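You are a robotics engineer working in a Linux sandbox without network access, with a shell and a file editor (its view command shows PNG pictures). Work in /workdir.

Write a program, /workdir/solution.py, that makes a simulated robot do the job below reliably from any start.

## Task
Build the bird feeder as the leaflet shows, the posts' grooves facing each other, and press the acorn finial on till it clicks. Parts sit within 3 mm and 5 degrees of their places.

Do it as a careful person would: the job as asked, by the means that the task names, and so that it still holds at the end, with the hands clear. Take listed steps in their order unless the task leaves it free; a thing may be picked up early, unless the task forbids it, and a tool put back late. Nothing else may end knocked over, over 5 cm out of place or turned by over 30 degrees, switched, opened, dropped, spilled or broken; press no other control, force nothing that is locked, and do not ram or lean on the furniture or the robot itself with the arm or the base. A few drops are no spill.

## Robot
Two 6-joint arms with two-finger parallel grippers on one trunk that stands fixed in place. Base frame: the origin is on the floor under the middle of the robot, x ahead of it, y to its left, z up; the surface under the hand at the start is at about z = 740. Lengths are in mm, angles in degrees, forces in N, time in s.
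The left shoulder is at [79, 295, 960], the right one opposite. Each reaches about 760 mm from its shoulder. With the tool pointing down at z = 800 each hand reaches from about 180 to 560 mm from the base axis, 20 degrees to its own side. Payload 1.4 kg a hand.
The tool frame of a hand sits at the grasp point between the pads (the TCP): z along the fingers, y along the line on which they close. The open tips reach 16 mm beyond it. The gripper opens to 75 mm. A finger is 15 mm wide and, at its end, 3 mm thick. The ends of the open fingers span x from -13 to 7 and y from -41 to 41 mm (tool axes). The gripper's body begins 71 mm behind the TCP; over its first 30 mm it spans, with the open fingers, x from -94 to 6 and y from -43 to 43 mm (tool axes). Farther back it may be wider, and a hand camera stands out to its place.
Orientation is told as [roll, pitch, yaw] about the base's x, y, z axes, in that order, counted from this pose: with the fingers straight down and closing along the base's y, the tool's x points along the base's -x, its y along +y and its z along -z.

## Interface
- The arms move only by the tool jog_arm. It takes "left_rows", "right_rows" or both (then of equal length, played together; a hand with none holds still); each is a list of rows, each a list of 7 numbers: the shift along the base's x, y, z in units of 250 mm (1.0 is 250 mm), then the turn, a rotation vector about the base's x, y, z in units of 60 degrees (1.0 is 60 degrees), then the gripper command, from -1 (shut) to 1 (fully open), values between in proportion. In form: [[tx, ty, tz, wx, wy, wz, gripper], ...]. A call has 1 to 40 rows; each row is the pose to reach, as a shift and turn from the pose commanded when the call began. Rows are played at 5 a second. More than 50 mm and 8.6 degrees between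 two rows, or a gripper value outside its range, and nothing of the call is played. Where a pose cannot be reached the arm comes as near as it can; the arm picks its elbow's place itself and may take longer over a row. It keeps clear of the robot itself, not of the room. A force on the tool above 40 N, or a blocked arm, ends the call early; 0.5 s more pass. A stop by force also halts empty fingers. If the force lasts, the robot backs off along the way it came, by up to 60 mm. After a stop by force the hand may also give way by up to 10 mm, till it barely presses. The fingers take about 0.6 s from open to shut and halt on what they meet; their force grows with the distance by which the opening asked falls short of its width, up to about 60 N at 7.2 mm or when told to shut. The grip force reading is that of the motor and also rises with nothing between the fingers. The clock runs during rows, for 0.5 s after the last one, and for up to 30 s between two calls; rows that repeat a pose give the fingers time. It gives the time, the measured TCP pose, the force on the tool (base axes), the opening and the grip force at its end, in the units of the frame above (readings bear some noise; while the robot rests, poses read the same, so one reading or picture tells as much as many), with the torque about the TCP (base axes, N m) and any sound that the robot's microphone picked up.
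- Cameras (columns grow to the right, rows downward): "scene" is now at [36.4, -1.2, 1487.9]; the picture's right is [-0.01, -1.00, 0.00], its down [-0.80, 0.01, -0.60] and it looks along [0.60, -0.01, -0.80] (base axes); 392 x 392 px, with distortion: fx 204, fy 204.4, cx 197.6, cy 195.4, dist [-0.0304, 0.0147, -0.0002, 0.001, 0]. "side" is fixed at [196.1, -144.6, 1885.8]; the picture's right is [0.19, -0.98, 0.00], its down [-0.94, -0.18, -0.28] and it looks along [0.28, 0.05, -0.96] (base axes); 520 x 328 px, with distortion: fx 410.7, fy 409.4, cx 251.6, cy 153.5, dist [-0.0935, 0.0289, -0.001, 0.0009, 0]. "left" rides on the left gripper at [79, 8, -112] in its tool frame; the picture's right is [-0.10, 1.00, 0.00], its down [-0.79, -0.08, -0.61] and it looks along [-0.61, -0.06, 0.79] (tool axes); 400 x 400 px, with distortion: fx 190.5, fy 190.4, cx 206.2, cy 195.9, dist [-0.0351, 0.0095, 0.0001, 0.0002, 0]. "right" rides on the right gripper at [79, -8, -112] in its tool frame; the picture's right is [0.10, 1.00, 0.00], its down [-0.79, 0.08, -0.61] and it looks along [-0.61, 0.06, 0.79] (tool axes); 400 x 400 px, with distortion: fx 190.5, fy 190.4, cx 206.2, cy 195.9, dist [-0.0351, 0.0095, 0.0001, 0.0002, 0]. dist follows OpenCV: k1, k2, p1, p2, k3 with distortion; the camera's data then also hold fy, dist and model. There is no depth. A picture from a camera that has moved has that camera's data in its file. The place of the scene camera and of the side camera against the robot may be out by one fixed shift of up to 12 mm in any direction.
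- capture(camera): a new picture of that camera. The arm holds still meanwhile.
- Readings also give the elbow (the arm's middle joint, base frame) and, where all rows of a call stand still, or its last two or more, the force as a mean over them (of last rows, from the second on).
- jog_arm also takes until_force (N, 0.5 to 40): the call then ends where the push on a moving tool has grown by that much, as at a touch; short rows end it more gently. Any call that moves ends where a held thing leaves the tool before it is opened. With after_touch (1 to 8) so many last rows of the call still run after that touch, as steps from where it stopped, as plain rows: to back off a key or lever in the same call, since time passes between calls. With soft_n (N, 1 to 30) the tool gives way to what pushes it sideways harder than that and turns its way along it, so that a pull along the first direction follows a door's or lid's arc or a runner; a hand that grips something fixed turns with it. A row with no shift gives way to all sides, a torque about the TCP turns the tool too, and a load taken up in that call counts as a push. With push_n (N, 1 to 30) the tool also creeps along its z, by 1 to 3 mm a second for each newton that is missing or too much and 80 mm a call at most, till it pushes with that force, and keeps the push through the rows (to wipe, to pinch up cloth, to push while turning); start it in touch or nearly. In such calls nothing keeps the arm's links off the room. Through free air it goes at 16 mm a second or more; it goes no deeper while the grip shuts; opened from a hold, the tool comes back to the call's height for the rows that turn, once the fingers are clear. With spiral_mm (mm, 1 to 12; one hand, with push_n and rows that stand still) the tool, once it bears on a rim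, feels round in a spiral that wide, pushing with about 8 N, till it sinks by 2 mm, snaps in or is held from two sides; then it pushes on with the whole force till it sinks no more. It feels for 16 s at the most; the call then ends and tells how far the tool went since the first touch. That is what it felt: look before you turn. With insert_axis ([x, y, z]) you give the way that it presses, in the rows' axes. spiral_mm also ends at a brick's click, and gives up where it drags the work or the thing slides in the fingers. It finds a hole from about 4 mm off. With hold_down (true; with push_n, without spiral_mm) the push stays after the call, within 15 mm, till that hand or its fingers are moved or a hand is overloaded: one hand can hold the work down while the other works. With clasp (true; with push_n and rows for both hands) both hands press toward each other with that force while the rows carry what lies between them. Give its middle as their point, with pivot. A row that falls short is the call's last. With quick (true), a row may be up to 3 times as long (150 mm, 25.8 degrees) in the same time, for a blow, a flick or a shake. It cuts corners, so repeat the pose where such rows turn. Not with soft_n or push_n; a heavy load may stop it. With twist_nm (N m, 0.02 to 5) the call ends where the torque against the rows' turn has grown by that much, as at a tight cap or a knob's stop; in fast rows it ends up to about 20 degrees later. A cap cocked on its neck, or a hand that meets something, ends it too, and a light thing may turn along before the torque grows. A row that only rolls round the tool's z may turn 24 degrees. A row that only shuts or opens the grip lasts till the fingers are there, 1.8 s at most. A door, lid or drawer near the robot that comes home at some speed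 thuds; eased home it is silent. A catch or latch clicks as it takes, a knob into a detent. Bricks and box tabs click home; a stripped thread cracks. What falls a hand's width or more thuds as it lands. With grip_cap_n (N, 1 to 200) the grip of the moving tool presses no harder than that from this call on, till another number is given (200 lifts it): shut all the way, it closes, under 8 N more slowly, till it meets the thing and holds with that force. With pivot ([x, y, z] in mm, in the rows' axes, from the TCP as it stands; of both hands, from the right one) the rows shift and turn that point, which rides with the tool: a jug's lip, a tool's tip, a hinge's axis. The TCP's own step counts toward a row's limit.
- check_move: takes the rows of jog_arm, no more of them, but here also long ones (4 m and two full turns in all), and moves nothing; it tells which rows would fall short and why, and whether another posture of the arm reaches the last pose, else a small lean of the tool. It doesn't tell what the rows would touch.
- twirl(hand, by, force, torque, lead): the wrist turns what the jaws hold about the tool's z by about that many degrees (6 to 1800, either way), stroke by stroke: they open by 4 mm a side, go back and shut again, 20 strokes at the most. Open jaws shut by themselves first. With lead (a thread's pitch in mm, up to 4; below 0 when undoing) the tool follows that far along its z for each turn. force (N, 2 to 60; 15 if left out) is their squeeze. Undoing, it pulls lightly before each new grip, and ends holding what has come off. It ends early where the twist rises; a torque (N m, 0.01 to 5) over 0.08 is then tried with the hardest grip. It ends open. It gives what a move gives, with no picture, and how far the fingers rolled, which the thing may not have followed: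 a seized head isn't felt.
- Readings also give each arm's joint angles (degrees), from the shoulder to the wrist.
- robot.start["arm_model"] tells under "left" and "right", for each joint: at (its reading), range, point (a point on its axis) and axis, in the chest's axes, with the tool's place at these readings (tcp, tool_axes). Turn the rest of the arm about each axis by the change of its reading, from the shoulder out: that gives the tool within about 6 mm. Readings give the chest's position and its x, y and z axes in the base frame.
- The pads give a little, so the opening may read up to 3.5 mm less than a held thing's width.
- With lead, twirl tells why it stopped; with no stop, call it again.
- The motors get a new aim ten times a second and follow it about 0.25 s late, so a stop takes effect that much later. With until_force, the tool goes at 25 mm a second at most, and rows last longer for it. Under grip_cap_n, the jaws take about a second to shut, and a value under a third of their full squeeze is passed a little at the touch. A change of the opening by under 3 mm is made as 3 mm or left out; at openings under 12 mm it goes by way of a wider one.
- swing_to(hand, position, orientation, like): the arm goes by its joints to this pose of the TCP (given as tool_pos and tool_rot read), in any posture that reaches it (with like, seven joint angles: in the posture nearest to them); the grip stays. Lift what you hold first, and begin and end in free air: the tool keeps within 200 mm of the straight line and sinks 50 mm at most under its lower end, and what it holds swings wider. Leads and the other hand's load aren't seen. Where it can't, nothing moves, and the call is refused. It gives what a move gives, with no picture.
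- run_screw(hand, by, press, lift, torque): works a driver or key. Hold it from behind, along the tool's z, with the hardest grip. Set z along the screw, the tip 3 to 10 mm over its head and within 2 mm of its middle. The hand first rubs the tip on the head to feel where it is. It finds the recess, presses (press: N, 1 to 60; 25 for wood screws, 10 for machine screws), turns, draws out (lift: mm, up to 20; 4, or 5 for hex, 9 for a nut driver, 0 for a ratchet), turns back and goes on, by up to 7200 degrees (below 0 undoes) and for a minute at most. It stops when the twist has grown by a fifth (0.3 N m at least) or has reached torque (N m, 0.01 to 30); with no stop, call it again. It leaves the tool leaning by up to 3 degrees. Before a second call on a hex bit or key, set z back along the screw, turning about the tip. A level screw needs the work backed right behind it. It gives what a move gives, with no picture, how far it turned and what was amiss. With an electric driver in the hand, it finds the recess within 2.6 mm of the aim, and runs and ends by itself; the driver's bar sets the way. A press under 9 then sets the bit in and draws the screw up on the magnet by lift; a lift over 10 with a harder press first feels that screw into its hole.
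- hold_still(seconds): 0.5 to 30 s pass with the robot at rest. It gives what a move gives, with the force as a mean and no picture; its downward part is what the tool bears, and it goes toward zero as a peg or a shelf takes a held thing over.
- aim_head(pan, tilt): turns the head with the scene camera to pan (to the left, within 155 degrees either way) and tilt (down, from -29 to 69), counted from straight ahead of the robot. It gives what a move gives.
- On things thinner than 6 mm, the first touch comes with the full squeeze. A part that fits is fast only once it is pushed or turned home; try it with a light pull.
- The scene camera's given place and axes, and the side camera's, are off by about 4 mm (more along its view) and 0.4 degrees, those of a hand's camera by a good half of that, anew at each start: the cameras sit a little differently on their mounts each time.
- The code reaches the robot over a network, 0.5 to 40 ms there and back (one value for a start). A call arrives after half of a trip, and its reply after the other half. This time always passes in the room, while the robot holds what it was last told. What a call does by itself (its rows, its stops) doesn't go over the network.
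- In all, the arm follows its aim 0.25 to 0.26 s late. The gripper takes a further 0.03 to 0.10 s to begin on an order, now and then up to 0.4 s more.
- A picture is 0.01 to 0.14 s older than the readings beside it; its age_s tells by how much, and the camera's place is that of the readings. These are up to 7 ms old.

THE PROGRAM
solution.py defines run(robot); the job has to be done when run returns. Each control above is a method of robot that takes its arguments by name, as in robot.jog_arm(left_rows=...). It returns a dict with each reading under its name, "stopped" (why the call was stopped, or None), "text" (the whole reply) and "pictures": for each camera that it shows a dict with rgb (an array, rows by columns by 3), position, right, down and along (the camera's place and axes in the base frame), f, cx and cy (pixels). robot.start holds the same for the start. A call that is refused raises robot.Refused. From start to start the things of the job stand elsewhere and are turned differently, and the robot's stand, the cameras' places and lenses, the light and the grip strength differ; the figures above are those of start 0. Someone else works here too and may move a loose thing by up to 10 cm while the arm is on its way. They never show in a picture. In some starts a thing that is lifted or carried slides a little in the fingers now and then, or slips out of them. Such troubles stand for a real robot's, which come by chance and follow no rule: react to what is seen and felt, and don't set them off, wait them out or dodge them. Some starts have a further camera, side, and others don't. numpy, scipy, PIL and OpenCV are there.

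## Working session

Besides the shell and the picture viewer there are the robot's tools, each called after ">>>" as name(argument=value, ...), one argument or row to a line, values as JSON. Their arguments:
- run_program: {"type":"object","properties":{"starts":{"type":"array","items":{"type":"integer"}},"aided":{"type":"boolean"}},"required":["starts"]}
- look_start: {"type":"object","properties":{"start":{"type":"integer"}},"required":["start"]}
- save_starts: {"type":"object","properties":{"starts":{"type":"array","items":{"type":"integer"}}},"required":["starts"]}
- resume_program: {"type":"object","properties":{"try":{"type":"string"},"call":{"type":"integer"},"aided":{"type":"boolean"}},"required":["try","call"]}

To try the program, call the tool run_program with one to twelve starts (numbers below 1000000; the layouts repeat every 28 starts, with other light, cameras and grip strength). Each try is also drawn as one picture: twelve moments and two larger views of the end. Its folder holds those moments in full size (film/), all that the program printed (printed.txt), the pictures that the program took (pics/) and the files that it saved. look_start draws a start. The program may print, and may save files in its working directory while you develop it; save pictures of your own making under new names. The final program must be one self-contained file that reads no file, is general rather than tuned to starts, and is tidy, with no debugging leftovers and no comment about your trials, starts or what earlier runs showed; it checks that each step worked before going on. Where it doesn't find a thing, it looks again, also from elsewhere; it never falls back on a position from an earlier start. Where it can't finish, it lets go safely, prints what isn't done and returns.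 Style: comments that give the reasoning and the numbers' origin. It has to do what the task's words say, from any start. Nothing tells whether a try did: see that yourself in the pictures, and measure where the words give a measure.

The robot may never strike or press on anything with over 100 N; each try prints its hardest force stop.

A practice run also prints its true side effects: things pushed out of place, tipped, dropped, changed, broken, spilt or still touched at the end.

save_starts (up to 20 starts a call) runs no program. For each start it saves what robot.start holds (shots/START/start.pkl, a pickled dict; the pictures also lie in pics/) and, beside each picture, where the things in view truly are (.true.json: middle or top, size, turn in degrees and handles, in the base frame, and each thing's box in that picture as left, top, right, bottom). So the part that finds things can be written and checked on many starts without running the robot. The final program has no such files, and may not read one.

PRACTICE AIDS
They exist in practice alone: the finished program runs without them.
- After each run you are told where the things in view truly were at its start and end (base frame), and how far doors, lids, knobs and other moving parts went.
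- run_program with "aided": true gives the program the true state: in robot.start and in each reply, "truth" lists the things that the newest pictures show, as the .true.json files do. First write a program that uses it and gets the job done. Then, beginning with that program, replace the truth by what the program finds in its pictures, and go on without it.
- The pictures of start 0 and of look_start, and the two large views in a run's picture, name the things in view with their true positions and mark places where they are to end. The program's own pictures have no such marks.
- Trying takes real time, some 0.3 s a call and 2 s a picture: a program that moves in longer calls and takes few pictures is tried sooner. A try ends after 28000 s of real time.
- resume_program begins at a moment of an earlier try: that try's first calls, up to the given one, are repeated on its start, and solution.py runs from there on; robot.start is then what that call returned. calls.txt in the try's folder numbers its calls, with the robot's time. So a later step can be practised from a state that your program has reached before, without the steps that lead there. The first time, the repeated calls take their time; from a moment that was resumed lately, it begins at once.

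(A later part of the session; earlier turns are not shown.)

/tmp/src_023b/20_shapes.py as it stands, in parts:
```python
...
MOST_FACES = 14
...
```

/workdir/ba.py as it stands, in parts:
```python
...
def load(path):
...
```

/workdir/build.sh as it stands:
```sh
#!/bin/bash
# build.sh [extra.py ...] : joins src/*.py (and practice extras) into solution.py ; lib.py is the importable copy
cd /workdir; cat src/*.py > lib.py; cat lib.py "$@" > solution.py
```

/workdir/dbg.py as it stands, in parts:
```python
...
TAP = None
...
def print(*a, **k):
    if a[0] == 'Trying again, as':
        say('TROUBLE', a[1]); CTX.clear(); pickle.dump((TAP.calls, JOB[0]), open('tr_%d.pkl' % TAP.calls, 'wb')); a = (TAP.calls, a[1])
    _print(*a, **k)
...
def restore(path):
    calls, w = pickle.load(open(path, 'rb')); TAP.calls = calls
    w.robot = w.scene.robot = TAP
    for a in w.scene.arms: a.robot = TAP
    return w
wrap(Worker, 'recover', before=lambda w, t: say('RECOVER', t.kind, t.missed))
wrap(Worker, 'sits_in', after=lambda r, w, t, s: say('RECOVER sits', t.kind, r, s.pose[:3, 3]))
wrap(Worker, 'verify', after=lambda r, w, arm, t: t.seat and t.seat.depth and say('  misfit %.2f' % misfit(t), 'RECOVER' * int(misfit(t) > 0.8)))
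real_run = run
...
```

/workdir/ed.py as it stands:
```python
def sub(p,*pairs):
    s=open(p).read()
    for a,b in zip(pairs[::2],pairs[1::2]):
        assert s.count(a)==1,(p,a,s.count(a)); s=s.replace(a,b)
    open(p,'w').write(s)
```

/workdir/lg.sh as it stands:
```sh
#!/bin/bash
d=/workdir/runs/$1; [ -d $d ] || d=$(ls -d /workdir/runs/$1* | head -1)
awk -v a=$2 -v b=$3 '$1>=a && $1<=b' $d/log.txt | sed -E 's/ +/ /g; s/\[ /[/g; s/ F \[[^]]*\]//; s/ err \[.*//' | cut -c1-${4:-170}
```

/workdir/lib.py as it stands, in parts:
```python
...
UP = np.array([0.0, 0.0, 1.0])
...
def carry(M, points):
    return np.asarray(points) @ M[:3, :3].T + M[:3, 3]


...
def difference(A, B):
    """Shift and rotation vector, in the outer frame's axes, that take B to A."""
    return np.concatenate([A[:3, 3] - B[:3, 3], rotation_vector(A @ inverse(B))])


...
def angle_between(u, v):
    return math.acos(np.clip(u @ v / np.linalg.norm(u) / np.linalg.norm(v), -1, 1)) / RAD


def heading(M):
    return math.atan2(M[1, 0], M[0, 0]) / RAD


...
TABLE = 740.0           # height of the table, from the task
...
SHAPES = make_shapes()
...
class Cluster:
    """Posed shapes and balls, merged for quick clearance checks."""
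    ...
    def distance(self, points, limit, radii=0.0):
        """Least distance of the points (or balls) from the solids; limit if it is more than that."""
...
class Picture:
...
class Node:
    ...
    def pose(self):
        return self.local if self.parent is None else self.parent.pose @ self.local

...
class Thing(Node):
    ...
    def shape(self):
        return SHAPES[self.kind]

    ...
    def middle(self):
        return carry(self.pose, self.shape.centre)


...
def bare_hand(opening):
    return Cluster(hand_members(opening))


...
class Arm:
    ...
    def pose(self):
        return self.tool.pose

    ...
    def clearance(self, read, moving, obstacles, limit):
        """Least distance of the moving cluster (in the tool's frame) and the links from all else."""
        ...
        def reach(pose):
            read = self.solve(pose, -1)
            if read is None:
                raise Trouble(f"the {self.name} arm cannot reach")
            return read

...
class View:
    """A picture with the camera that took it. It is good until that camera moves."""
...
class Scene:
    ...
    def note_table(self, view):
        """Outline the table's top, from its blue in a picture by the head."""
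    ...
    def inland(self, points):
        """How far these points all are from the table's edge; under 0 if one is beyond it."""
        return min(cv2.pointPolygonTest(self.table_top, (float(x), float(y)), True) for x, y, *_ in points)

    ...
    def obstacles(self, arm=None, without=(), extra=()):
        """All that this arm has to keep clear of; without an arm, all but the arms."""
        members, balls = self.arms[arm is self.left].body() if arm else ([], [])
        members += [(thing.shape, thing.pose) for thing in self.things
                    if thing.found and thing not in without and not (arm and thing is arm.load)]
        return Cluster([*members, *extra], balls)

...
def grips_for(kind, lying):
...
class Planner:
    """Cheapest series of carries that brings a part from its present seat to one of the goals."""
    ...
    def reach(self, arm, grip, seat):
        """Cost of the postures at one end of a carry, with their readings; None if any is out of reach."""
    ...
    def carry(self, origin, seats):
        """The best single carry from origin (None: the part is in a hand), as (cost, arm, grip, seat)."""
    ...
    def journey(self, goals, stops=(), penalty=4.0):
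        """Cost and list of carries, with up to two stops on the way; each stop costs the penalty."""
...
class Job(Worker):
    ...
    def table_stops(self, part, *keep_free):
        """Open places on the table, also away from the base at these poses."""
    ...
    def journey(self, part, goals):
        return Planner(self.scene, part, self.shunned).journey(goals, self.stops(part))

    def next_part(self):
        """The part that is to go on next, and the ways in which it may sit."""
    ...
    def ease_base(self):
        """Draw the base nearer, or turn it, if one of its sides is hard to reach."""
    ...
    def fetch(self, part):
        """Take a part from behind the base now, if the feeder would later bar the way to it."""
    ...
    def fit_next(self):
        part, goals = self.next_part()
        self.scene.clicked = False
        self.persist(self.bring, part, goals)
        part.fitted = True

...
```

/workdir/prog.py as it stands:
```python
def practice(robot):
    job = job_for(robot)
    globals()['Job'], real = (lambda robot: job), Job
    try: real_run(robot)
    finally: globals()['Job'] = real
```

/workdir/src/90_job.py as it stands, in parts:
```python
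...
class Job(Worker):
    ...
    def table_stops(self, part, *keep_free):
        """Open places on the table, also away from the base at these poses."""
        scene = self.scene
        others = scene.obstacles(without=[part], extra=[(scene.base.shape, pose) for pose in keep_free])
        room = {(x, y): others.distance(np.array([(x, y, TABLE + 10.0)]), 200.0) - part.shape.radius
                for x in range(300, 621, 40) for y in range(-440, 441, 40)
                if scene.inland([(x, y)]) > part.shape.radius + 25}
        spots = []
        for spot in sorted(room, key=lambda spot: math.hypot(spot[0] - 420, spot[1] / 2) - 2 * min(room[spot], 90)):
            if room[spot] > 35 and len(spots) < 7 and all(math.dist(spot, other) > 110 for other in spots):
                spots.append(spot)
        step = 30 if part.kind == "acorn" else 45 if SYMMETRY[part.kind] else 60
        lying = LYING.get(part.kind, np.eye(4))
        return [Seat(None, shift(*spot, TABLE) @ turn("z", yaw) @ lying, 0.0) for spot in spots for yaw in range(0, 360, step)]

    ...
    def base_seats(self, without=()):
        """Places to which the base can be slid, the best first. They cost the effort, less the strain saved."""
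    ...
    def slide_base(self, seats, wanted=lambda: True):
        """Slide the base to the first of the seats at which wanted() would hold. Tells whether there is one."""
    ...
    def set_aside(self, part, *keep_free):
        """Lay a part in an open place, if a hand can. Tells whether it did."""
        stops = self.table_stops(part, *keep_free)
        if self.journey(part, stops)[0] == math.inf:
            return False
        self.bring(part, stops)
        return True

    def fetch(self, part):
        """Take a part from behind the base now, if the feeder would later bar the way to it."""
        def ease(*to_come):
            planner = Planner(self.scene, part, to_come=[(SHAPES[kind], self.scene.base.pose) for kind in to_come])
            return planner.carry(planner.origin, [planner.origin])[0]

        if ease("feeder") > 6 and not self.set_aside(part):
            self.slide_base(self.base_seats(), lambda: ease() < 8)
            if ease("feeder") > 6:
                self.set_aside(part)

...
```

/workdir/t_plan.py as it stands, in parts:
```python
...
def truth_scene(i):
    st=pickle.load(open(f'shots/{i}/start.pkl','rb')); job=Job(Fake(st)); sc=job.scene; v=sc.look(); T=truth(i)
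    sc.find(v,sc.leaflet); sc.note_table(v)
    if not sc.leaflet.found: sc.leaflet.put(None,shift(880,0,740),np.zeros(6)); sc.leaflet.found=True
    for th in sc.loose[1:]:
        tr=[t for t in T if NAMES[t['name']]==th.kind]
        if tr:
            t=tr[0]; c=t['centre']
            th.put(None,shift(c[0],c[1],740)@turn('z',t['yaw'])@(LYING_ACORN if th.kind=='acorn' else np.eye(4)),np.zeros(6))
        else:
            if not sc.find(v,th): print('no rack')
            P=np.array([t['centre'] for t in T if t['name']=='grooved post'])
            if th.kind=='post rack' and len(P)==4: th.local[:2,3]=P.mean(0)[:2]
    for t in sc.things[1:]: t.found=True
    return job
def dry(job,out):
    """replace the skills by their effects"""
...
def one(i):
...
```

```bash
cd /workdir; sed -i 's/sc.note_table(v)$/sc.note_table(v); x0=float(sc.table_top[:,0,0].min())+3; sc.table_top=np.float32([[x0,-640],[x0+700,-640],[x0+700,640],[x0,640]])/; s/sc.note_table(v); T=/XX/' t_plan.py; grep -n "note_table" t_plan.py; timeout 300 python t_plan.py 15 22 27 43 50 55 71 78 83 | cut -c1-230
```

```text
4:    sc.find(v,sc.leaflet); sc.note_table(v); x0=float(sc.table_top[:,0,0].min())+3; sc.table_top=np.float32([[x0,-640],[x0+700,-640],[x0+700,640],[x0,640]])
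15 21s con r39|DRAG l29 -80,-30,-15 1.7>1.2|pos l19|pos r34|pos l19|pos r19|pos l29|pos l19|wal l34|wal r34|wal l34|pan l45!8|pan l29|fra r25|roo r29|cup r39|^aco r88|aco r63
22 16s con r19|^aco r78|^cup l50|DRAG r14 -80,-30,-45 3.8>1.1|pos l25|pos r19|pos l25|pos r4|pos l25|pos l25|pos r9|wal l34|wal r25|wal l34|wal r25|pan l39|pan l34|fra r14|roo r34|cup l39|aco r67!8
27 40s con r9|DRAG r14 -25,0,15 1.5>1.0|DRAG r0 40,30,0 1.0>1.1|pos l50|pos r25|pos l50|pos r4|pos l45|pos l50|wal r54|wal l50|pan l45!8|pan l34|fra r19|roo r29|cup r29|FAILED no hand can bring the acorn to its place
43 24s con r39|pos l25|pos l59|pos l25|pos r70|pos l39|pos l25|pos l29|DRAG r59 -120,0,0 1.7>1.1|wal l34|wal r29|wal l34|pan l29|pan l25|fra r25|roo r29|cup r29|^aco r88|aco r63
50 15s con r29|^aco r78|^cup l50|DRAG r14 -80,-30,-45 3.9>1.1|pos l25|pos r19|pos l29|pos r4|pos l25|pos l25|pos r9|wal l39|wal r29|wal l39|wal r29|pan l39|pan l39|fra r14|roo r39|cup l39|aco r67!8
55 17s con r9|DRAG r14 -25,0,15 1.5>1.0|pos l50|pos r14|pos l45|pos r4|pos l45|pos l45|wal r54|wal l50|pan l39|pan l34|fra r14|roo r29|cup r50|^aco r111|aco r63
71 20s con l29|DRAG l29 -80,-30,-15 1.7>1.2|pos l19|pos r34|pos l19|pos r19|pos l25|pos l19|wal l34|wal r34|wal l34|pan l45|pan l29|fra r25|roo r29|cup r39|^aco r88|aco r63
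78 17s con r19|^aco r88|^cup l50|DRAG r9 -80,-30,-45 3.3>1.0|pos l25|pos r14|pos l29|pos r4|pos l29|pos l25|pos r9|wal l39|wal r25|wal l39|wal r19|pan l39|pan l39|fra r14|roo r34|cup l39|aco r67
83 28s con r9|DRAG r14 -25,0,15 1.6>1.0|DRAG r19 40,0,15 1.0>1.1|^aco r111|pos r70|pos l50|pos r4|pos l50|pos l50|pos r9|wal r45!8|wal l39|wal r25|pan l45!8|pan r34|fra r14|roo r29|cup r39|^aco r74|aco r63
```

>>> resume_program(
  try="023_start13",
  call=276,
)

```text
start 13: the program ran to its end; ended at 572 s after 1 calls; force stops 0; side effects: none; picture: runs/024_start13/film.png
truly, at the start (base frame, mm): feeder base middle [420.0, 55.0, 758.0], turned -94.0 degrees; seed cone middle [431.0, -114.0, 758.0], turned 23.0 degrees; grooved post middle [502.0, 382.0, 813.0], turned -96.0 degrees; grooved post middle [495.0, 322.0, 813.0], turned -96.0 degrees; grooved post middle [489.0, 263.0, 813.0], turned -96.0 degrees; grooved post middle [483.0, 203.0, 813.0], turned -96.0 degrees; port wall middle [363.0, 380.0, 797.0], turned 2.0 degrees; window pane middle [366.0, 260.0, 797.0], turned 2.0 degrees; port wall middle [365.0, 320.0, 797.0], turned 2.0 degrees; window pane middle [368.0, 200.0, 797.0], turned 2.0 degrees; top frame middle [291.0, -259.0, 746.0], turned 157.0 degrees; feeder roof middle [605.0, -315.0, 787.0], turned 96.0 degrees; round cupola roof middle [216.0, -61.0, 749.0], turned 63.0 degrees; acorn finial middle [236.0, 138.0, 752.0], turned -99.0 degrees; panel rack middle [366.0, 290.0, 754.0], turned -88.0 degrees; post rack middle [492.0, 292.0, 753.0], turned -96.0 degrees
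truly, at the end (base frame, mm): feeder base middle [420.0, 55.0, 758.0], turned -94.0 degrees; seed cone middle [421.0, 55.0, 782.0], turned 39.0 degrees; grooved post middle [373.0, 108.0, 811.0], turned -94.0 degrees; grooved post middle [366.0, 9.0, 811.0], turned -4.0 degrees; grooved post middle [473.0, 101.0, 811.0], turned 176.0 degrees; grooved post middle [466.0, 1.0, 811.0], turned 84.0 degrees; port wall middle [471.0, 51.0, 813.0], turned -94.0 degrees; window pane middle [423.0, 105.0, 813.0], turned -4.0 degrees; port wall middle [370.0, 58.0, 813.0], turned -94.0 degrees; window pane middle [416.0, 6.0, 813.0], turned -4.0 degrees; top frame middle [419.0, 55.0, 870.0], turned 86.0 degrees; feeder roof middle [419.0, 55.0, 915.0], turned 176.0 degrees; round cupola roof middle [418.0, 55.0, 943.0], turned 93.0 degrees; acorn finial middle [236.0, 138.0, 752.0], turned -99.0 degrees; panel rack middle [366.0, 290.0, 754.0], turned -88.0 degrees; post rack middle [492.0, 292.0, 753.0], turned -96.0 degrees
resumed /workdir/runs/023_start13/ck_12.key 1.0
solution.py", line 1277, in inland
    return min(cv2.pointPolygonTest(self.table_top, (float(x), float(y)), True) for x, y, *_ in points)
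  File "solution.py", line 1277, in <genexpr>
    return min(cv2.pointPolygonTest(self.table_top, (float(x), float(y)), True) for x, y, *_ in points)
                                    ^^^^^^^^^^^^^^
AttributeError: 'Scene' object has no attribute 'table_top'

calls 277 pics 0 sim 572 real 4 cpu 0
```

```bash
cd /workdir; python - <<'E'
from ed import sub
sub('dbg.py',"""    for a in w.scene.arms: a.robot = TAP
    return w""","""    for a in w.scene.arms: a.robot = TAP
    if not hasattr(w.scene, 'table_top'):
        P = Picture(pickle.load(open(path.rsplit('/', 1)[0] + '/shots.pkl', 'rb'))[0][1][1])
        w.scene.note_table(View(P, types.SimpleNamespace(pose=P.reported)))
    return w""")
E
./build.sh dbg.py prog.py; cat > /tmp/t.py <<'E'
import sys; sys.path.insert(0,'/workdir')
from t_plan import *
np.set_printoptions(precision=1,suppress=True)
job=truth_scene(27); out=[]; dry(job,out); sc=job.scene
def ease(*to_come):
    planner = Planner(sc, sc.acorn, to_come=[(SHAPES[kind], sc.base.pose) for kind in to_come])
    c=planner.carry(planner.origin, [planner.origin]); return c[0], c[1] and (c[1].name, angle_between(c[2].pose[:3,2],-UP), c[2].true, c[2].width)
def rep():
    st=job.table_stops(sc.acorn)
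    print(out[-1:],'ease',ease(),ease('feeder'),'journey',job.journey(sc.acorn,st)[0], sorted({tuple(s.pose[:2,3].round(-1)) for s in st[::12]}))
job.fit_next(); rep(); job.ease_base(); rep(); job.fetch(sc.acorn); rep()
E
python /tmp/t.py
```

```text
['con r9'] ease (inf, None) (inf, None) journey inf [(np.float64(440.0), np.float64(400.0)), (np.float64(600.0), np.float64(240.0)), (np.float64(600.0), np.float64(360.0))]
['DRAG r14 -25,0,15 1.5>1.0'] ease (np.float64(4.221998565031081), ('right', 111.12205655116585, False, np.float64(37.657922402276355))) (inf, None) journey inf [(np.float64(440.0), np.float64(400.0)), (np.float64(600.0), np.float64(240.0)), (np.float64(600.0), np.float64(360.0))]
['DRAG r0 40,30,0 1.0>1.1'] ease (np.float64(4.221998565031081), ('right', 111.12205655116585, False, np.float64(37.657922402276355))) (inf, None) journey inf [(np.float64(440.0), np.float64(400.0)), (np.float64(600.0), np.float64(240.0)), (np.float64(600.0), np.float64(360.0))]
```

>>> resume_program(
  try="023_start13",
  call=276,
)

```text
start 13: the program ran to its end; ended at 645 s after 36 calls; force stops 0; side effects: none; picture: runs/025_start13/film.png
truly, at the start (base frame, mm): feeder base middle [420.0, 55.0, 758.0], turned -94.0 degrees; seed cone middle [431.0, -114.0, 758.0], turned 23.0 degrees; grooved post middle [502.0, 382.0, 813.0], turned -96.0 degrees; grooved post middle [495.0, 322.0, 813.0], turned -96.0 degrees; grooved post middle [489.0, 263.0, 813.0], turned -96.0 degrees; grooved post middle [483.0, 203.0, 813.0], turned -96.0 degrees; port wall middle [363.0, 380.0, 797.0], turned 2.0 degrees; window pane middle [366.0, 260.0, 797.0], turned 2.0 degrees; port wall middle [365.0, 320.0, 797.0], turned 2.0 degrees; window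 pane middle [368.0, 200.0, 797.0], turned 2.0 degrees; top frame middle [291.0, -259.0, 746.0], turned 157.0 degrees; feeder roof middle [605.0, -315.0, 787.0], turned 96.0 degrees; round cupola roof middle [216.0, -61.0, 749.0], turned 63.0 degrees; acorn finial middle [236.0, 138.0, 752.0], turned -99.0 degrees; panel rack middle [366.0, 290.0, 754.0], turned -88.0 degrees; post rack middle [492.0, 292.0, 753.0], turned -96.0 degrees
truly, at the end (base frame, mm): feeder base middle [420.0, 55.0, 758.0], turned -94.0 degrees; grooved post middle [373.0, 109.0, 811.0], turned -94.0 degrees; grooved post middle [366.0, 8.0, 811.0], turned -4.0 degrees; grooved post middle [467.0, 1.0, 811.0], turned 84.0 degrees; port wall middle [370.0, 58.0, 813.0], turned -94.0 degrees; feeder roof middle [419.0, 56.0, 915.0], turned 176.0 degrees; round cupola roof middle [419.0, 56.0, 943.0], turned 93.0 degrees; acorn finial middle [419.0, 56.0, 970.0], turned 148.0 degrees; panel rack middle [366.0, 290.0, 754.0], turned -88.0 degrees; post rack middle [492.0, 292.0, 753.0], turned -96.0 degrees
resumed /workdir/runs/023_start13/ck_12.key 0.0
The feeder is built, and the acorn has clicked.
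calls 312 pics 9 sim 645 real 151 cpu 4
```

```bash
cd /workdir; ./lg.sh 025_start13 283 330 200 | grep -v "confirm base" | head -42; cat > /tmp/t.py <<'E'
import sys; sys.path.insert(0,'/workdir')
from t_plan import *
job=truth_scene(27); out=[]; dry(job,out); sc=job.scene
job.fit_next(); job.ease_base()
o=sc.obstacles(without=[sc.acorn])
for x in range(700,330,-30): print(x,' '.join('%3d'%max(0,o.distance(np.array([(x,y,750.)]),200.)) for y in range(560,-561,-40)))
print(sc.acorn.shape.radius, sc.cupola.shape.radius, sc.frame.shape.radius, sc.cone.shape.radius)
E
python /tmp/t.py
```

```text
 283 579.7 line l miss [1.7 -0.6 0.2] 
 283 579.7 SEAT acorn [415.8 52.7 952.1]
 285 590.1 travel l [407.8 57. 1011.1] q [-36.4 -10.8 135.9 -19.8 3.3 0.7]
 286 590.1 pic 2 roof:520/0.61/3 cupol:321/0.70/5 rel [-0. 1.6 33.2] [-0.2 -0.4 0.1] gap 21.4
 286 590.1 confirm acorn True 141/0.96/0.48/4 rel [-0.4 1.8 32.2] [0.3 0.1 0.1] gap 21.4 doubt [0.4, 0.3, 0.1, 0.3, 0.4, 0.6]
 286 590.1 SECOND LOOK
 287 596.9 travel r [325.2 -96.4 1031.2] q [21.2 -31.1 144.7 -7.1 39.1 12.2]
 288 596.9 pic 3 roof:479/0.91/3 rel [0. 1.9 31.6] [0.2 -0. 0.1] gap 21.4
 288 596.9 confirm acorn True 61/1.00/0.43/2 rel [0.4 1.8 31.4] [0.2 -0. 0.1] gap 21.4 doubt [0.2, 0.2, 0.1, 0.3, 0.3, 0.6]
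 289 598.2 line l miss [-0.2 -0.3 0.6] rel [0.1 -0.4 23.4] [0.1 -0.2 0.2] gap 21.4 
 290 598.2 pic 4 base:805/0.72/2 roof:484/0.75/0 cupol:310/0.67/1 rel [-0.3 -0.1 23.4] [0. -0.5 -2.3] gap 21.4
 290 598.2 confirm acorn True 141/0.97/0.45/0 rel [-0.4 -0.1 23.4] [0.1 -0.4 -2.3] gap 21.4 doubt [0.2, 0.2, 0.1, 0.2, 0.3, 0.7]
 291 601.2 stroke False corner [-1.6 -0.6 -1.2] rel [-1.6 -0.6 8.8] [0.1 1.3 0.1] gap 21.4
 291 601.2 ENTER acorn False [0. 0.]
 292 603.9 stroke False corner [-1.5 0.4 -1. ] rel [-1.5 0.4 9. ] [0.2 1.1 0.1] gap 21.4
 292 603.9 ENTER acorn False [0. 0.]
 293 606.6 stroke True corner [-0.5 -0. -8.4] rel [-0.5 -0. 1.6] [-0.2 -0.1 0. ] gap 21.4
 293 606.6 ENTER acorn True [-0.6 0.6]
 294 608.1 stroke True corner [-0.7 0.5 -9.1] rel [-0.7 0.5 0.9] [0.3 0.4 -0.1] gap 21.4
 294 608.1 LOWER acorn True
 295 609.6 grip 42.0 gap 41.7 rel [0. 0. 0.] [0. 0. 0.] gap 41.7
 296 611.4 line l miss [0.7 -1.4 -0.3] rel [0. 0. 0.] [0. 0. 0.] gap 41.7 
 297 611.4 pic 5 roof:823/0.81/21 cupol:204/0.74/3 rel [0. 0. 0.] [0. 0. 0.] gap 41.7
 297 611.4 confirm acorn True 131/0.96/0.73/11 rel [-0.1 -0.2 1.6] [-0.3 0.2 0. ] gap 41.7 doubt [0.3, 0.2, 0.1, 0.4, 0.4, 0.0]
 297 611.4 misfit 0.52 
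 297 611.4 SEATED rel [-0.1 -0.2 1.6] [-0.3 0.2 0. ] gap 41.7
 297 611.4 CHECKPOINT 13
 297 611.4 PRESS
 298 618.2 travel r [208.2 -503.9 1010.2] q [-53.9 7.4 89.9 82.9 0.2 -0.6]
 299 623.0 travel l [392. 68.5 1019.5] q [-35.6 11. 85.3 51.8 1.9 2.8]
 300 623.0 pic 6 base:1831/0.85/1 roof:1035/0.90/2 cupol:214/0.64/2 
 300 623.0 confirm acorn True 119/0.97/0.99/1 
 301 624.9 line l miss [1.5 -1.5 0.2] 
 302 624.9 pic 7 base:200/0.81/3 roof:1122/0.89/5 cupol:238/0.83/2 
 302 624.9 confirm acorn True 133/0.94/1.00/5 
 303 626.6 line l miss [0.9 -1.9 -0.2] 
 304 628.1 grip 0 gap 21.8 
 307 634.7 !! None ['heard: snap']
 309 637.9 grip 42.0 gap 41.7 
 310 639.6 line l miss [-0.3 -1.1 2. ] 
 311 639.6 pic 8 base:421/0.83/3 roof:1042/0.90/5 cupol:214/0.67/1 
 311 639.6 confirm acorn True 122/0.97/1.00/0 
700 200 200 200 200 171 125  94  55  17   0   0   0   0   0   8  18  51  52  35  25  16   8   4   0   0   4  16  33  50
670 200 200 200 200 163 125  86  48  23  13   2   0   0   0   0  20  59  59  42  25   8   0   0   0   0   0  10  27  44
640 200 200 200 193 155 117  78  63  52  42  31  21  10   0   0  28  67  51  48  31  14   2   0   0   0   0   4  20  37
610 200 200 182 166 148 112 102  91  81  68  52  35  27  29  18  36  43  25  39  38  21   4   0   0   0   0   1  14  31
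580 200 200 154 138 122 106  89  73  57  41  24   8  14  51  47  34  16   0  25  44  27  10   0   0   0   0   4  11  24
550 200 200 127 111  94  78  62  46  29  13   0   0   2  39  26   7   0   0  11  38  32  17   4   0   3   6  15  24  32
520 200 200 134  98  67  51  35  18   2   0   0   0   0  17   0   0   0   0   0  27  21  23   6   4  10  19  24  19  45
490 200 200 147 110  74  37   7   0   0   0   0   0   0  13   0   0   0   0   0  18  10  12  13  14  23   9   0   8  46
460 200 200 159 122  86  49  13   0   0   0   0   0   7  23   0   0   0   0   0   6   0   3  17  25   0   0   7   0  36
430 200 200 171 135  98  61  25   0   0   0   2  18  34  40   5   0   0   0   0   0   0   1  17  32   0  14  24   0  25
400 200 200 183 147 110  74  37   1   0  13  29  45  62  54  18   0   0   0   0  14   6   8  20  34   8   3  12   0  15
370 200 200 195 159 122  86  49  13  24  40  57  73  89  68  32   0   0   8  26  24  17  19  27  40  19   0   0   4  18
340 200 200 200 171 135  98  61  35  51  68  84 100 117  81  46  10  17  35  42  33  29  30  36  47  29   5  19  32  46
21.095023109728988 29.410882339705488 89.2972563968233 30.000000000000004
```

```bash
cd /workdir; python - <<'E'
from ed import sub
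sub('src/90_job.py','''        others = scene.obstacles(without=[part], extra=[(scene.base.shape, pose) for pose in keep_free])
        room = {(x, y): others.distance(np.array([(x, y, TABLE + 10.0)]), 200.0) - part.shape.radius
                for x in range(300, 621, 40) for y in range(-440, 441, 40)
                if scene.inland([(x, y)]) > part.shape.radius + 25}
        spots = []
        for spot in sorted(room, key=lambda spot: math.hypot(spot[0] - 420, spot[1] / 2) - 2 * min(room[spot], 90)):
            if room[spot] > 35 and len(spots) < 7 and all(math.dist(spot, other) > 110 for other in spots):
                spots.append(spot)
''','''        others = scene.obstacles(without=[part])
        bases = Cluster([(scene.base.shape, pose) for pose in (scene.base.pose, *keep_free)])
        room = {}
        for spot in itertools.product(range(260, 641, 20), range(-480, 481, 20)):
            point = np.array([(*spot, TABLE + 10.0)])
            # The feeder grows tall, so the hand needs more room beside it than beside other things.
            room[spot] = min(scene.inland(point), others.distance(point, 110.0), bases.distance(point, 130.0) - 20)
        spots = []
        for spot in sorted(room, key=lambda spot: math.hypot(spot[0] - 420, spot[1] / 2) - 2 * min(room[spot], 110)):
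            if room[spot] > part.shape.radius + 12 and len(spots) < 8 and all(math.dist(spot, at) > 100 for at in spots):
                spots.append(spot)
''',
'''        if ease("feeder") > 6 and not self.set_aside(part):
            self.slide_base(self.base_seats(), lambda: ease() < 8)
''','''        def movable():
            planner = Planner(self.scene, part)
            return ease() < 8 and planner.carry(planner.origin, self.table_stops(part))[0] < math.inf

        if ease("feeder") > 6 and not self.set_aside(part):
            self.slide_base(self.base_seats()[:80], lambda: ease("feeder") < 6 or movable())
''')
E
./build.sh dbg.py prog.py; timeout 550 python t_plan.py 27 55 83 22 15 9 11 13 17 20 26 1020 | cut -c1-250
```

```text
27 7s con r9|DRAG r14 -25,0,15 1.5>1.0|^aco r111|pos l50|pos r19|pos l50|pos r0|pos l45|pos l50|wal r54|wal l50|pan l39|pan l34|fra r14|roo r29|cup r50|aco l57
55 5s con r9|^aco r121|pos l50|pos r19|pos l45|pos r0|pos l45|pos l45|wal l54!7|wal l34|pan r34|pan r39|fra r14|roo r29|cup r39|aco l67
83 8s con r9|DRAG r14 -25,0,15 1.6>1.0|^aco r111|pos l54!7|pos r14|pos l50|pos r4|pos l50|pos l50|wal r45!8|wal l54|pan l45!8|pan l34|fra r14|roo r29|cup r50|aco l63
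22 17s con r19|^aco r78|^cup r9|DRAG r14 -80,0,-29 3.8>1.2|pos l25|pos r34|pos l25|pos r4|pos l19|pos l25|pos r9|wal l34|wal r29|wal l34|wal r25|pan l34|pan l34|fra r14|roo r34|cup r29|aco r42
15 18s con r39|DRAG l29 -80,-30,-15 1.7>1.2|pos l19|pos r34|pos l19|pos r19|pos l29|pos l19|wal l34|wal r34|wal l34|pan l45!8|pan l29|fra r25|roo r29|cup r39|^aco r88|aco r63
9 11s con r29|pos l19|pos r14|pos l25|pos l45|pos l34|wal l34|wal l19|pan r29|pan l25|fra r9|roo r19|cup r39|^aco r88|aco r63
11 12s con r19|pos l19|pos l14|pos l19|pos l25|pos l19|wal l25|wal l14|pan l19|pan l19|fra r19|roo r34|cup r39|^aco r88|aco r63
13 4s con r19|pos l14|pos l14|pos l4|pos l14|wal l29|wal l14|pan l25|pan l19|fra r14|roo r29|^cup r9|cup l29|aco l73
17 19s con r29|DRAG l14 40,0,29 1.9>1.2|pos l19|pos l45|pos l19|pos r25|pos l25|pos l19|wal l34|wal r34|wal l34|pan l39|pan l29|fra r25|roo r34|cup r39|^aco r117|aco r63
20 13s con r9|pos l19|pos r19|pos l25|pos l29|pos l19|wal l25|wal l50|wal l25|pan l29|pan r34|fra r19|roo r34|cup r29|^aco r102|aco r63
26 14s con r19|pos l34|pos l34|pos l19|pos l14|wal l25|wal l34|wal l25|pan r25|pan r29|fra r4|roo r25|cup l29|^aco r102|aco r63
1020 17s con r19|pos l29|MOVED base [489. -39.]|pos r25|DRAG r9 -50,0,14 1.9>1.1|pos l29|pos l29|pos r14|pos l29|wal l45|wal l25|pan l39|pan l29|fra r14|roo r25|FAILED no hand can bring the cupola to its place
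```

```bash
cd /workdir; cat > /tmp/t.py <<'E'
import sys; sys.path.insert(0,'/workdir')
import t_plan
from t_plan import *
J=[]
real=t_plan.dry
t_plan.dry=lambda job,out:(J.append(job),real(job,out))
print(one(1020)); job=J[0]; sc=job.scene
print([(t.kind,t.middle[:2].round(),round(heading(t.pose))) for t in sc.loose], sc.table_top[0])
part,goals=job.next_part()
pl=Planner(sc,part); print('pick',pl.carry(pl.origin,[pl.origin])[0])
print('seat',min(((pl.reach(a,g,s) or (99,))[0],pl.room(a,g,s)) for a in sc.arms for g in grips_for('cupola',False) for s in goals[:1]))
print([(round(s.cost,1),difference(s.pose,sc.base.pose)[[0,1,5]].round()) for s in job.base_seats()][:12], len(job.base_seats()))
bp=Planner(sc,sc.base); print('base grip',bp.carry(bp.origin,[bp.origin])[0])
E
python /tmp/t.py
```

```text
1020 17s con r19|pos l29|MOVED base [489. -39.]|pos r25|DRAG r9 -50,0,14 1.9>1.1|pos l29|pos l29|pos r14|pos l29|wal l45|wal l25|pan l39|pan l29|fra r14|roo r25|FAILED no hand can bring the cupola to its place
[('leaflet', array([835., -10.]), -7), ('base', array([439., -39.]), -174), ('panel rack', array([442., 233.]), -85), ('post rack', array([610., 234.]), -100), ('roof', array([439., -39.]), 6), ('frame', array([439., -39.]), -174), ('cupola', array([643., -74.]), -99), ('cone', array([439., -39.]), 106), ('acorn', array([ 413., -249.]), 169)] [ 274.92 -640.  ]
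pick inf
seat (np.float64(0.6931468196518948), 0.0)
[(np.float64(0.3), array([-25.,   0.,   0.])), (np.float64(0.4), array([ 0.,  0., 15.])), (np.float64(0.4), array([ 0., 30.,  0.])), (np.float64(0.4), array([  0., -30.,   0.])), (np.float64(0.5), array([-25., -30.,   0.])), (np.float64(0.6), array([  0.,   0., -15.])), (np.float64(0.6), array([-25.,   0.,  15.])), (np.float64(0.6), array([  0., -30.,  15.])), (np.float64(0.6), array([-25.,   0., -15.])), (np.float64(0.7), array([-25., -30.,  15.])), (np.float64(0.7), array([40.,  0.,  0.])), (np.float64(0.7), array([-50.,   0.,   0.]))] 39
base grip inf
```

```bash
cd /workdir; cat > /tmp/t.py <<'E'
import sys; sys.path.insert(0,'/workdir')
import t_plan
from t_plan import *
J=[]
real=t_plan.dry
def d(job,out):
    J.append(job); real(job,out); f=job.fetch
    def fetch(part):
        if part.kind=='cupola':
            def ease(*to_come):
                planner = Planner(job.scene, part, to_come=[(SHAPES[kind], job.scene.base.pose) for kind in to_come])
                c=planner.carry(planner.origin, [planner.origin]); return c[0], c[1] and (c[1].name,angle_between(c[2].pose[:3,2],-UP))
            print(out[-2:],job.scene.base.middle, ease(),ease('feeder'))
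        f(part)
    job.fetch=fetch
t_plan.dry=d
one(1020)
E
python /tmp/t.py; sed -n 133,174p src/20_shapes.py
```

```text
['con r19'] [427. -13. 758.] (np.float64(1.7827134243010827), ('right', 39.99999999999999)) (np.float64(2.1964107910159454), ('right', 39.99999999999999))
['pos r25', 'DRAG r9 -50,0,14 1.9>1.1'] [438.83 -39.01 758.  ] (np.float64(2.23261721839114), ('right', 39.99999999999999)) (np.float64(3.9046045191632666), ('right', 50.0))
def make_shapes():
    base = Shape("oak").box(90, 0, FLOOR).fence(82, 90, 0, 32).loop(square(82, FLOOR))
    base.lathe([(5, FLOOR), (5, 34.5), (3.7, 36)], creases=(0,))
    for i, j in CORNERS:
        base.loop(square(7.4, FLOOR, at=(i * SOCKET, j * SOCKET)))

    # The grooves are on the post's +x and +y faces.
    top = TENON + POST_BODY
    section = [(12, 12), (2.6, 12), (2.6, 7), (-2.6, 7), (-2.6, 12), (-12, 12), (-12, -12), (12, -12),
               (12, -2.6), (7, -2.6), (7, 2.6), (12, 2.6)]
    post = Shape("cedar").box(12, TENON, top).wires(*(np.array([(x, y, z) for x, y in section]) for z in (TENON, top)))
    post.prism(square(7, 0), square(7, TENON)).lathe([(4, top), (4, 125.5), (2.8, 127)])

    frame = Shape("cedar").fence(38, 63, 0, FRAME_THICK)
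    for i, j in CORNERS:
        frame.loop(circle(4.8, FRAME_THICK, 12, (i * SOCKET, j * SOCKET)))

    low, high = ROOF_BLOCK
    roof = Shape("green").prism(square(80, ROOF_PLUG), square(80, 14)).prism(square(80, 14), square(19, low))
    roof.prism(square(19, low), square(19, high), "pale").box(37, 0, ROOF_PLUG)
    roof.lathe([(4, high), (4, 92.5), (2.8, ROOF_PIN_TOP)], creases=(0,), colour="cedar")

    slab = square(PANEL_HALF, 0, 2), square(PANEL_HALF, PANEL_HIGH, 2)
    return {
        "base": base, "post": post, "frame": frame, "roof": roof,
        "wall": Shape("pale").prism(*slab),
        "pane": Shape("glass").prism(*slab),
        "cone": Shape("pale").lathe([(24, 0), (24, 14), (4, 36)], creases=(0, 1)),
        "cupola": Shape("green").lathe([(28, 0), (28, 9), (6, CUPOLA_HIGH)], creases=(0, 1))
                                .loop(circle(4.4, CUPOLA_HIGH, 12)),
        "acorn": Shape("red").lathe([(11, 0), (11, 10), (8.4, 13), (12, 20), (11.3, 26), (2, 36)], creases=(0,)),
        # The whole, as it will stand, with 12 mm to spare.
        "feeder": Shape("cedar").box(75, 0, 120).box(92, 120, 160).box(55, 160, 230),
        "post rack": Shape("pale").prism(square(120, 0, 30), square(120, 26, 30)),
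        "panel rack": Shape("pale").prism(square(120, 0, 55), square(120, 28, 55)),
        "leaflet": Shape("paper").prism(square(96, 0, 210), square(1, 265, 210, (38, 0))),
    }


SHAPES = make_shapes()
```

```bash
cd /workdir; cat > /tmp/t.py <<'E'
import sys; sys.path.insert(0,'/workdir')
import t_plan
from t_plan import *
J=[];G=[]
real=t_plan.dry
def d(job,out):
    J.append(job); real(job,out); f=job.fetch
    def fetch(part):
        if part.kind=='cupola':
            planner = Planner(job.scene, part, to_come=[(SHAPES['feeder'], job.scene.base.pose)])
            G.append(planner.carry(planner.origin, [planner.origin]))
        f(part)
    job.fetch=fetch
t_plan.dry=d
one(1020); job=J[0]; sc=job.scene; _,arm,grip,_=G[-1]
pl=Planner(sc,sc.cupola); reads=pl.reach(arm,grip,pl.origin)[1]
for t in [*sc.things,None]:
    if t is sc.cupola: continue
    o=Cluster([(t.shape,t.pose)] if t else [(SHAPES['feeder'],sc.base.pose)])
    g=[arm.clearance(r,bare_hand(None),o,30) for r in reads]+[arm.clearance(reads[0],bare_hand(round(grip.opening)),o,30),arm.clearance(reads[2],bare_hand(round(grip.opening)),o,30)]
    print(t and t.kind,np.round(g,1))
E
python /tmp/t.py; sed -n 88,131p src/20_shapes.py; sed -n 175,226p src/20_shapes.py
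```

```text
leaflet [16.7 30.  30.   2.5 30. ]
base [16.7 30.  30.   2.5 29.7]
panel rack [16.7 30.  30.   2.5 30. ]
post rack [16.7 30.  30.   2.5 30. ]
roof [-9.7 11.3 17.9  2.5 10.9]
frame [16.7 30.  30.   2.5 29.9]
cone [16.7 30.  30.   2.5 30. ]
acorn [16.7 30.  30.   2.5 30. ]
post [16.7 30.  30.   2.5 30. ]
post [16.7 30.  30.   2.5 30. ]
post [16.7 30.  30.   2.5 30. ]
post [16.7 30.  30.   2.5 30. ]
wall [16.7 30.  30.   2.5 30. ]
wall [16.7 30.  30.   2.5 30. ]
pane [16.7 30.  30.   2.5 30. ]
pane [16.7 30.  30.   2.5 30. ]
None [ 8.3  8.3 12.6  2.5 12.3]
        return np.concatenate(found)

    def heights(self, points):
        """Height of each point over each face of each solid."""
        flat = self.planes.reshape(-1, 4)
        return (points @ flat[:, :3].T + flat[:, 3]).reshape(len(points), -1, MOST_FACES)

    def entries(self, eye, points, swell=0.0):
        """Share of the way from the eye to each point at which it enters each solid (inf: never)."""
        start, end = self.heights(eye[None]) - swell, self.heights(points) - swell
        with np.errstate(divide="ignore", invalid="ignore"):
            crossing = start / (start - end)
        enter = np.where(start > 0, np.where(end > 0, 2.0, crossing), 0.0).max(2)
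        leave = np.where((start <= 0) & (end > 0), crossing, 1.0).min(2)
        return np.where(enter < leave, enter, np.inf)

    def skin(self):
        """Points along the solids' edges, the closer together the smaller the shape."""
        points, spacing = [self.corners], 4 + self.radius / 12
        for hull in self.hulls:
            lower, upper = np.split(hull, 2)
            for a, b in ((lower, upper), (lower, np.roll(lower, 1, 0)), (upper, np.roll(upper, 1, 0))):
                count = int(np.linalg.norm(a - b, axis=1).max() / spacing) + 1
                points += [a + (b - a) * k / count for k in range(1, count)]
        points = np.concatenate(points)
        return points[np.unique((points / (spacing / 3)).round(), axis=0, return_index=True)[1]]


TABLE = 740.0           # height of the table, from the task
FLOOR = 24.0            # top of the base's floor
SOCKET = 50.0           # the sockets lie this far from the base's middle, both ways
TENON = 16.0            # length of a post's tenon
POST_BODY = 100.0       # from the tenon's shoulder to the pin's foot
FRAME_THICK = 12.0
ROOF_PLUG = 8.0         # the part of the roof that sinks into the frame
ROOF_BLOCK = (47.0, 66.0)
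ROOF_PIN_TOP = 94.0
CUPOLA_HIGH = 18.0
PANEL_HALF, PANEL_HIGH = 42.3, 98.0
RACK_SLOTS = (-90.0, -30.0, 30.0, 90.0)
PANELS = ("wall", "wall", "pane", "pane")
SIDES = [turn("z", 90 * k) @ shift(0, SOCKET, FLOOR) for k in range(4)]

def make_finger(sign):
    """One finger in the tool's axes with its pad at y = 0, as the other hand's camera shows it."""
    # Per height z: the rear edge's x, and the thickness at the front and at the rear.
    cuts = ((16, -5, 3, 3), (0, -21, 7, 11), (-22, -44, 13, 22), (-55, -90, 22, 46))
    rings = [np.array([(7, 0, z), (7, sign * front, z), (x, sign * rear, z), (x, 0, z)], float)
             for z, x, front, rear in cuts]
    finger = Shape("dark")
    for lower, upper in zip(rings, rings[1:]):
        finger.solid(np.vstack([lower, upper]))
    return finger


FINGERS = {sign: make_finger(sign) for sign in (1, -1)}
GRIPPER_BODY = Shape("dark").box(52, -88, -50, 52, (-44, 0)).box(29, -170, -88, 29, (-44, 0))
# A 22 mm cube, pitched like its view and 8 mm to one side, on a boom; with 2 mm to spare.
HAND_CAMERA = Shape("dark").box(45, -130, -110, 10, (29, 0)).solid(
    carry(shift(85, 0, -120) @ turn("y", -38), np.vstack([square(13, -13, 22), square(13, 13, 22)])))


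class Cluster:
    """Posed shapes and balls, merged for quick clearance checks."""

    def __init__(self, members, balls=()):
        hulls = [carry(pose, hull) for shape, pose in members for hull in shape.hulls]
        self.planes = np.concatenate([shape.planes @ inverse(pose) for shape, pose in members])
        self.low, self.high = np.array([hull.min(0) for hull in hulls]), np.array([hull.max(0) for hull in hulls])
        self.skin = np.concatenate([carry(pose, shape.skin) for shape, pose in members])
        self.balls = np.reshape(balls, (-1, 4))

    def distance(self, points, limit, radii=0.0):
        """Least distance of the points (or balls) from the solids; limit if it is more than that."""
        radii = np.broadcast_to(radii, len(points))
        reach = (limit + radii)[:, None]
        inside = np.flatnonzero(((points + reach > self.low.min(0)) & (points - reach < self.high.max(0))).all(1))
        if not len(inside):
            return limit
        upper, lower = (points + reach)[inside], (points - reach)[inside]
        solids = np.flatnonzero(((upper.max(0) > self.low) & (lower.min(0) < self.high)).all(1))
        i, j = np.nonzero(((upper[:, None] > self.low[solids]) & (lower[:, None] < self.high[solids])).all(2))
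        if not len(i):
            return limit
        planes, i = self.planes[solids[j]], inside[i]
        heights = np.einsum("nfk,nk->nf", planes[..., :3], points[i]) + planes[..., 3]
        return min(limit, (heights.max(1) - radii[i]).min())

    def gap(self, other, pose, limit):
        """Clearance from another cluster that stands at this pose in this one's frame."""
        back = inverse(pose)
        gap = min(self.distance(carry(pose, other.skin), limit), other.distance(carry(back, self.skin), limit))
        return other.distance(carry(back, self.balls[:, :3]), gap, self.balls[:, 3]) if len(self.balls) else gap
```

```bash
cd /workdir; sed -n 1,88p src/20_shapes.py
```

```text
# ---------------------------------------------------------------------------
# Shapes. Each is a union of convex solids (for sight lines and clearances)
# with the edges that a camera sees of it. The origin is the middle of the
# underside. Sizes were measured by fitting these edges to close-up pictures.
# ---------------------------------------------------------------------------

MOST_FACES = 14


def square(half, z, half_y=None, at=(0, 0)):
    return np.array([(at[0] + half * i, at[1] + (half_y or half) * j, z) for i, j in CORNERS], float)


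def circle(radius, z, count, at=(0, 0)):
    angles = np.arange(count) * 2 * math.pi / count
    return np.stack([at[0] + radius * np.cos(angles), at[1] + radius * np.sin(angles), np.full(count, z)], 1)


class Shape:
    def __init__(self, colour):
        self.colour = colour
        self.lines = np.zeros((0, 2, 3))
        self.lathes = []
        self.planes = np.zeros((0, MOST_FACES, 4))
        self.hulls, self.colours = [], []

    def solid(self, points, colour=None):
        faces = np.unique(ConvexHull(points).equations.round(4), axis=0)
        padded = np.tile([0.0, 0.0, 0.0, -1e4], (1, MOST_FACES, 1))
        padded[0, :len(faces)] = faces
        self.planes = np.concatenate([self.planes, padded])
        self.hulls.append(np.array(points, float))
        self.colours.append(colour or self.colour)
        self.corners = np.concatenate(self.hulls)
        self.centre = (self.corners.min(0) + self.corners.max(0)) / 2
        self.radius = np.linalg.norm(self.corners - self.centre, axis=1).max()
        return self

    def box(self, half, low, high, half_y=None, at=(0, 0)):
        return self.solid(np.vstack([square(half, low, half_y, at), square(half, high, half_y, at)]))

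    def fence(self, inner, outer, low, high):
        """Four bars round a square opening."""
        middle, half = (inner + outer) / 2, (outer - inner) / 2
        for sign in (1, -1):
            self.box(half, low, high, outer, (sign * middle, 0)).box(outer, low, high, half, (0, sign * middle))
        return self.wires(square(outer, low), square(outer, high)).wires(square(inner, low), square(inner, high))

    def loop(self, points):
        self.lines = np.concatenate([self.lines, np.stack([np.roll(points, 1, 0), points], 1)])
        return self

    def wires(self, lower, upper):
        self.lines = np.concatenate([self.lines, np.stack([lower, upper], 1)])
        self.loop(lower).loop(upper)
        self.lines = self.lines[np.sort(np.unique(self.lines, axis=0, return_index=True)[1])]
        return self

    def prism(self, lower, upper, colour=None):
        return self.wires(lower, upper).solid(np.vstack([lower, upper]), colour)

    def lathe(self, profile, creases=(), colour=None):
        """A turned body from (radius, height) pairs; creases are the pairs that show as a line."""
        self.lathes.append((np.array([(0, profile[0][1]), *profile, (0, profile[-1][1])], float), creases))
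        for lower, upper in zip(profile, profile[1:]):
            self.solid(np.vstack([circle(*lower, 12), circle(*upper, 12)]), colour)
        return self

    def edges(self, eye):
        """End points of the lines, with the outlines that turned bodies show to this eye."""
        found = [self.lines]
        away, bearing = math.hypot(eye[0], eye[1]) + 1e-6, math.atan2(eye[1], eye[0])
        count = 20
        between = (np.arange(count) + 0.5) * 2 * math.pi / count
        for profile, creases in self.lathes:
            outward, upward = np.diff(profile[:, 1]), -np.diff(profile[:, 0])
            above = upward * (eye[2] - profile[:-1, 1])
            for k in np.flatnonzero(outward):
                cosine = (profile[k, 0] - above[k] / outward[k]) / away
                if abs(cosine) < 1:
                    found.append([[(r * math.cos(a), r * math.sin(a), z) for r, z in profile[k:k + 2]]
                                  for a in (bearing + math.acos(cosine), bearing - math.acos(cosine))])
            facing = outward[:, None] * (away * np.cos(between - bearing) - profile[:-1, :1]) + above[:, None] > 0
            for k in range(1, len(profile) - 1):
                ring = circle(profile[k, 0] / math.cos(math.pi / count) ** 0.67, profile[k, 1], count)
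                shown = (facing[k - 1] != facing[k]) | (facing[k] & (k - 1 in creases))
                found.append(np.stack([ring, np.roll(ring, -1, 0)], 1)[shown])
        return np.concatenate(found)
```

```bash
cd /workdir; python - <<'E'
from ed import sub
sub('src/20_shapes.py','''        padded = np.tile([0.0, 0.0, 0.0, -1e4], (1, MOST_FACES, 1))
''','''        # Past a sharp edge the faces alone would make distances seem too short; the bounding box mends that.
        box = np.vstack([np.eye(3), -np.eye(3)])
        faces = np.vstack([faces, np.column_stack([box, -(points @ box.T).max(0)])])[:MOST_FACES]
        padded = np.tile([0.0, 0.0, 0.0, -1e4], (1, MOST_FACES, 1))
''')
E
./build.sh dbg.py prog.py; timeout 200 python t_plan.py 1020 | cut -c1-250; (nohup python t_plan.py $(seq 0 55) $(seq 1000 1167) > /tmp/plan4.txt 2>&1 &) ; ./sm.sh 023_start27 | grep -n "wall\|pane" | cut -c1-200; ./sm.sh 023_start19 | grep -n "wall\|pane" | cut -c1-200;  ./sm.sh 023_start5 | grep -n "wall\|pane" | cut -c1-200; cat sm.sh
```

```text
1020 10s con r19|pos l29|MOVED base [489. -39.]|pos r25|DRAG r9 -50,0,14 1.9>1.1|pos l29|pos l29|pos r14|pos l29|wal l45|wal l25|pan l39|pan l29|fra r14|roo r25|cup r50|aco r78
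3:    12  TINTS [('wall', 14, 0.1, array([466., 220.])), ('wall', 14, 0.06, array([441., 274.])), ('pane', 20, -0.15, array([515., 110.])), ('pane', 12, -0.15, array([490., 165.]))] ck12
16:199 wall l55 2nd + home [ 0.1 -0.1 -0. ] [-0.5 -0. -0.1] ck220
17:220 wall l35 2nd - - - 2nd - - - 2nd - - - 2nd - - -
18:    301  TROUBLE the wall does not go in 2nd - - - 2nd - - - 2nd - - - 2nd - - -
19:    381  TROUBLE the wall does not go in 2nd - - - 2nd - - - 2nd + home [0. 0.1 0. ] [-0.3 -0. -0.4] ck430
20:430 pane r35 2nd + home [0.2 0.4 1. ] [-0.4 -0.2 -0. ] ck452
21:452 pane r40 2nd + home [ 0.3 -0.4 0. ] [-0.7 -0. -0.1] ck474
3:    12  TINTS [('wall', 10, 0.09, array([412., 264.])), ('wall', 10, 0.07, array([417., 324.])), ('pane', 12, -0.12, array([408., 205.])), ('pane', 11, -0.12, array([403., 145.]))] ck12
15:172 wall l45 2nd + home [-0.2 -0.2 0. ] [-0.4 0. -0.2] ck196
16:196 wall l20 2nd + NOTHOME
17:    227  TROUBLE the wall does not go home 2nd + NOTHOME
18:    251  TROUBLE the wall does not go home 2nd + home [-0.2 0. -0. ] [ 0.5 -0. 0.1] ck266
19:266 pane l30 2nd + home [-0.2 0.4 0. ] [-0.3 0. 0. ] ck290
20:290 pane l20 2nd + home [-0. -0.1 -0. ] [ 0.8 0. -0.1] ck315
3:    12  TINTS [('wall', 3, 0.05, array([460., 352.])), ('wall', 0, 9.0, array([464., 412.])), ('pane', 12, -0.1, array([457., 292.])), ('pane', 17, -0.16, array([453., 232.]))] ck12
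17:173 wall l50 2nd + home [ 0.1 0.6 -0. ] [ 0.6 0. -0. ] ck197
18:197 wall l20 2nd + home [-0.2 -0.2 -0. ] [1.7 0. 0.1] ck222
19:222 pane l25 2nd + home [-0.2 -0.2 -0. ] [0.5 0. 0.1] ck244
20:244 pane l20 2nd + NOTHOME
21:    275  TROUBLE the pane does not go home 2nd + home [-0.3 1. 1.2] [1.2 0.1 0.5] ck290
#!/bin/bash
# sm.sh RUNPREFIX : one line per part
for r in /workdir/runs/$1*; do echo "== $r"; grep -E "PICK|ENTER|LOWER|SEATED|TROUBLE|Trouble|Error|SECOND|RELOC|RECOV|TINTS|DRAG|PRESS|!!|CHECKP" $r/log.txt | awk '{c=$1; $1=""; $2=""; 
 if ($3=="PICK") printf "\n%s %s %s%s", c, $4, substr($5,1,1), $7; else if ($3=="ENTER") printf " %s", ($5=="True"?"+":"-"); else if ($3=="LOWER") printf " %s", ($5=="True"?"home":"NOTHOME"); else if ($3=="SECOND") printf " 2nd"; else if ($3=="CHECKPOINT") printf " ck%s", c; else if ($3=="SEATED") {s=$0; sub(/ F .*/,"",s); sub(/ *SEATED rel/,"",s); gsub(/ +/," ",s); printf "%s", s} else printf "\n    %s%s", c, substr($0,1,200)}'; echo; done
```

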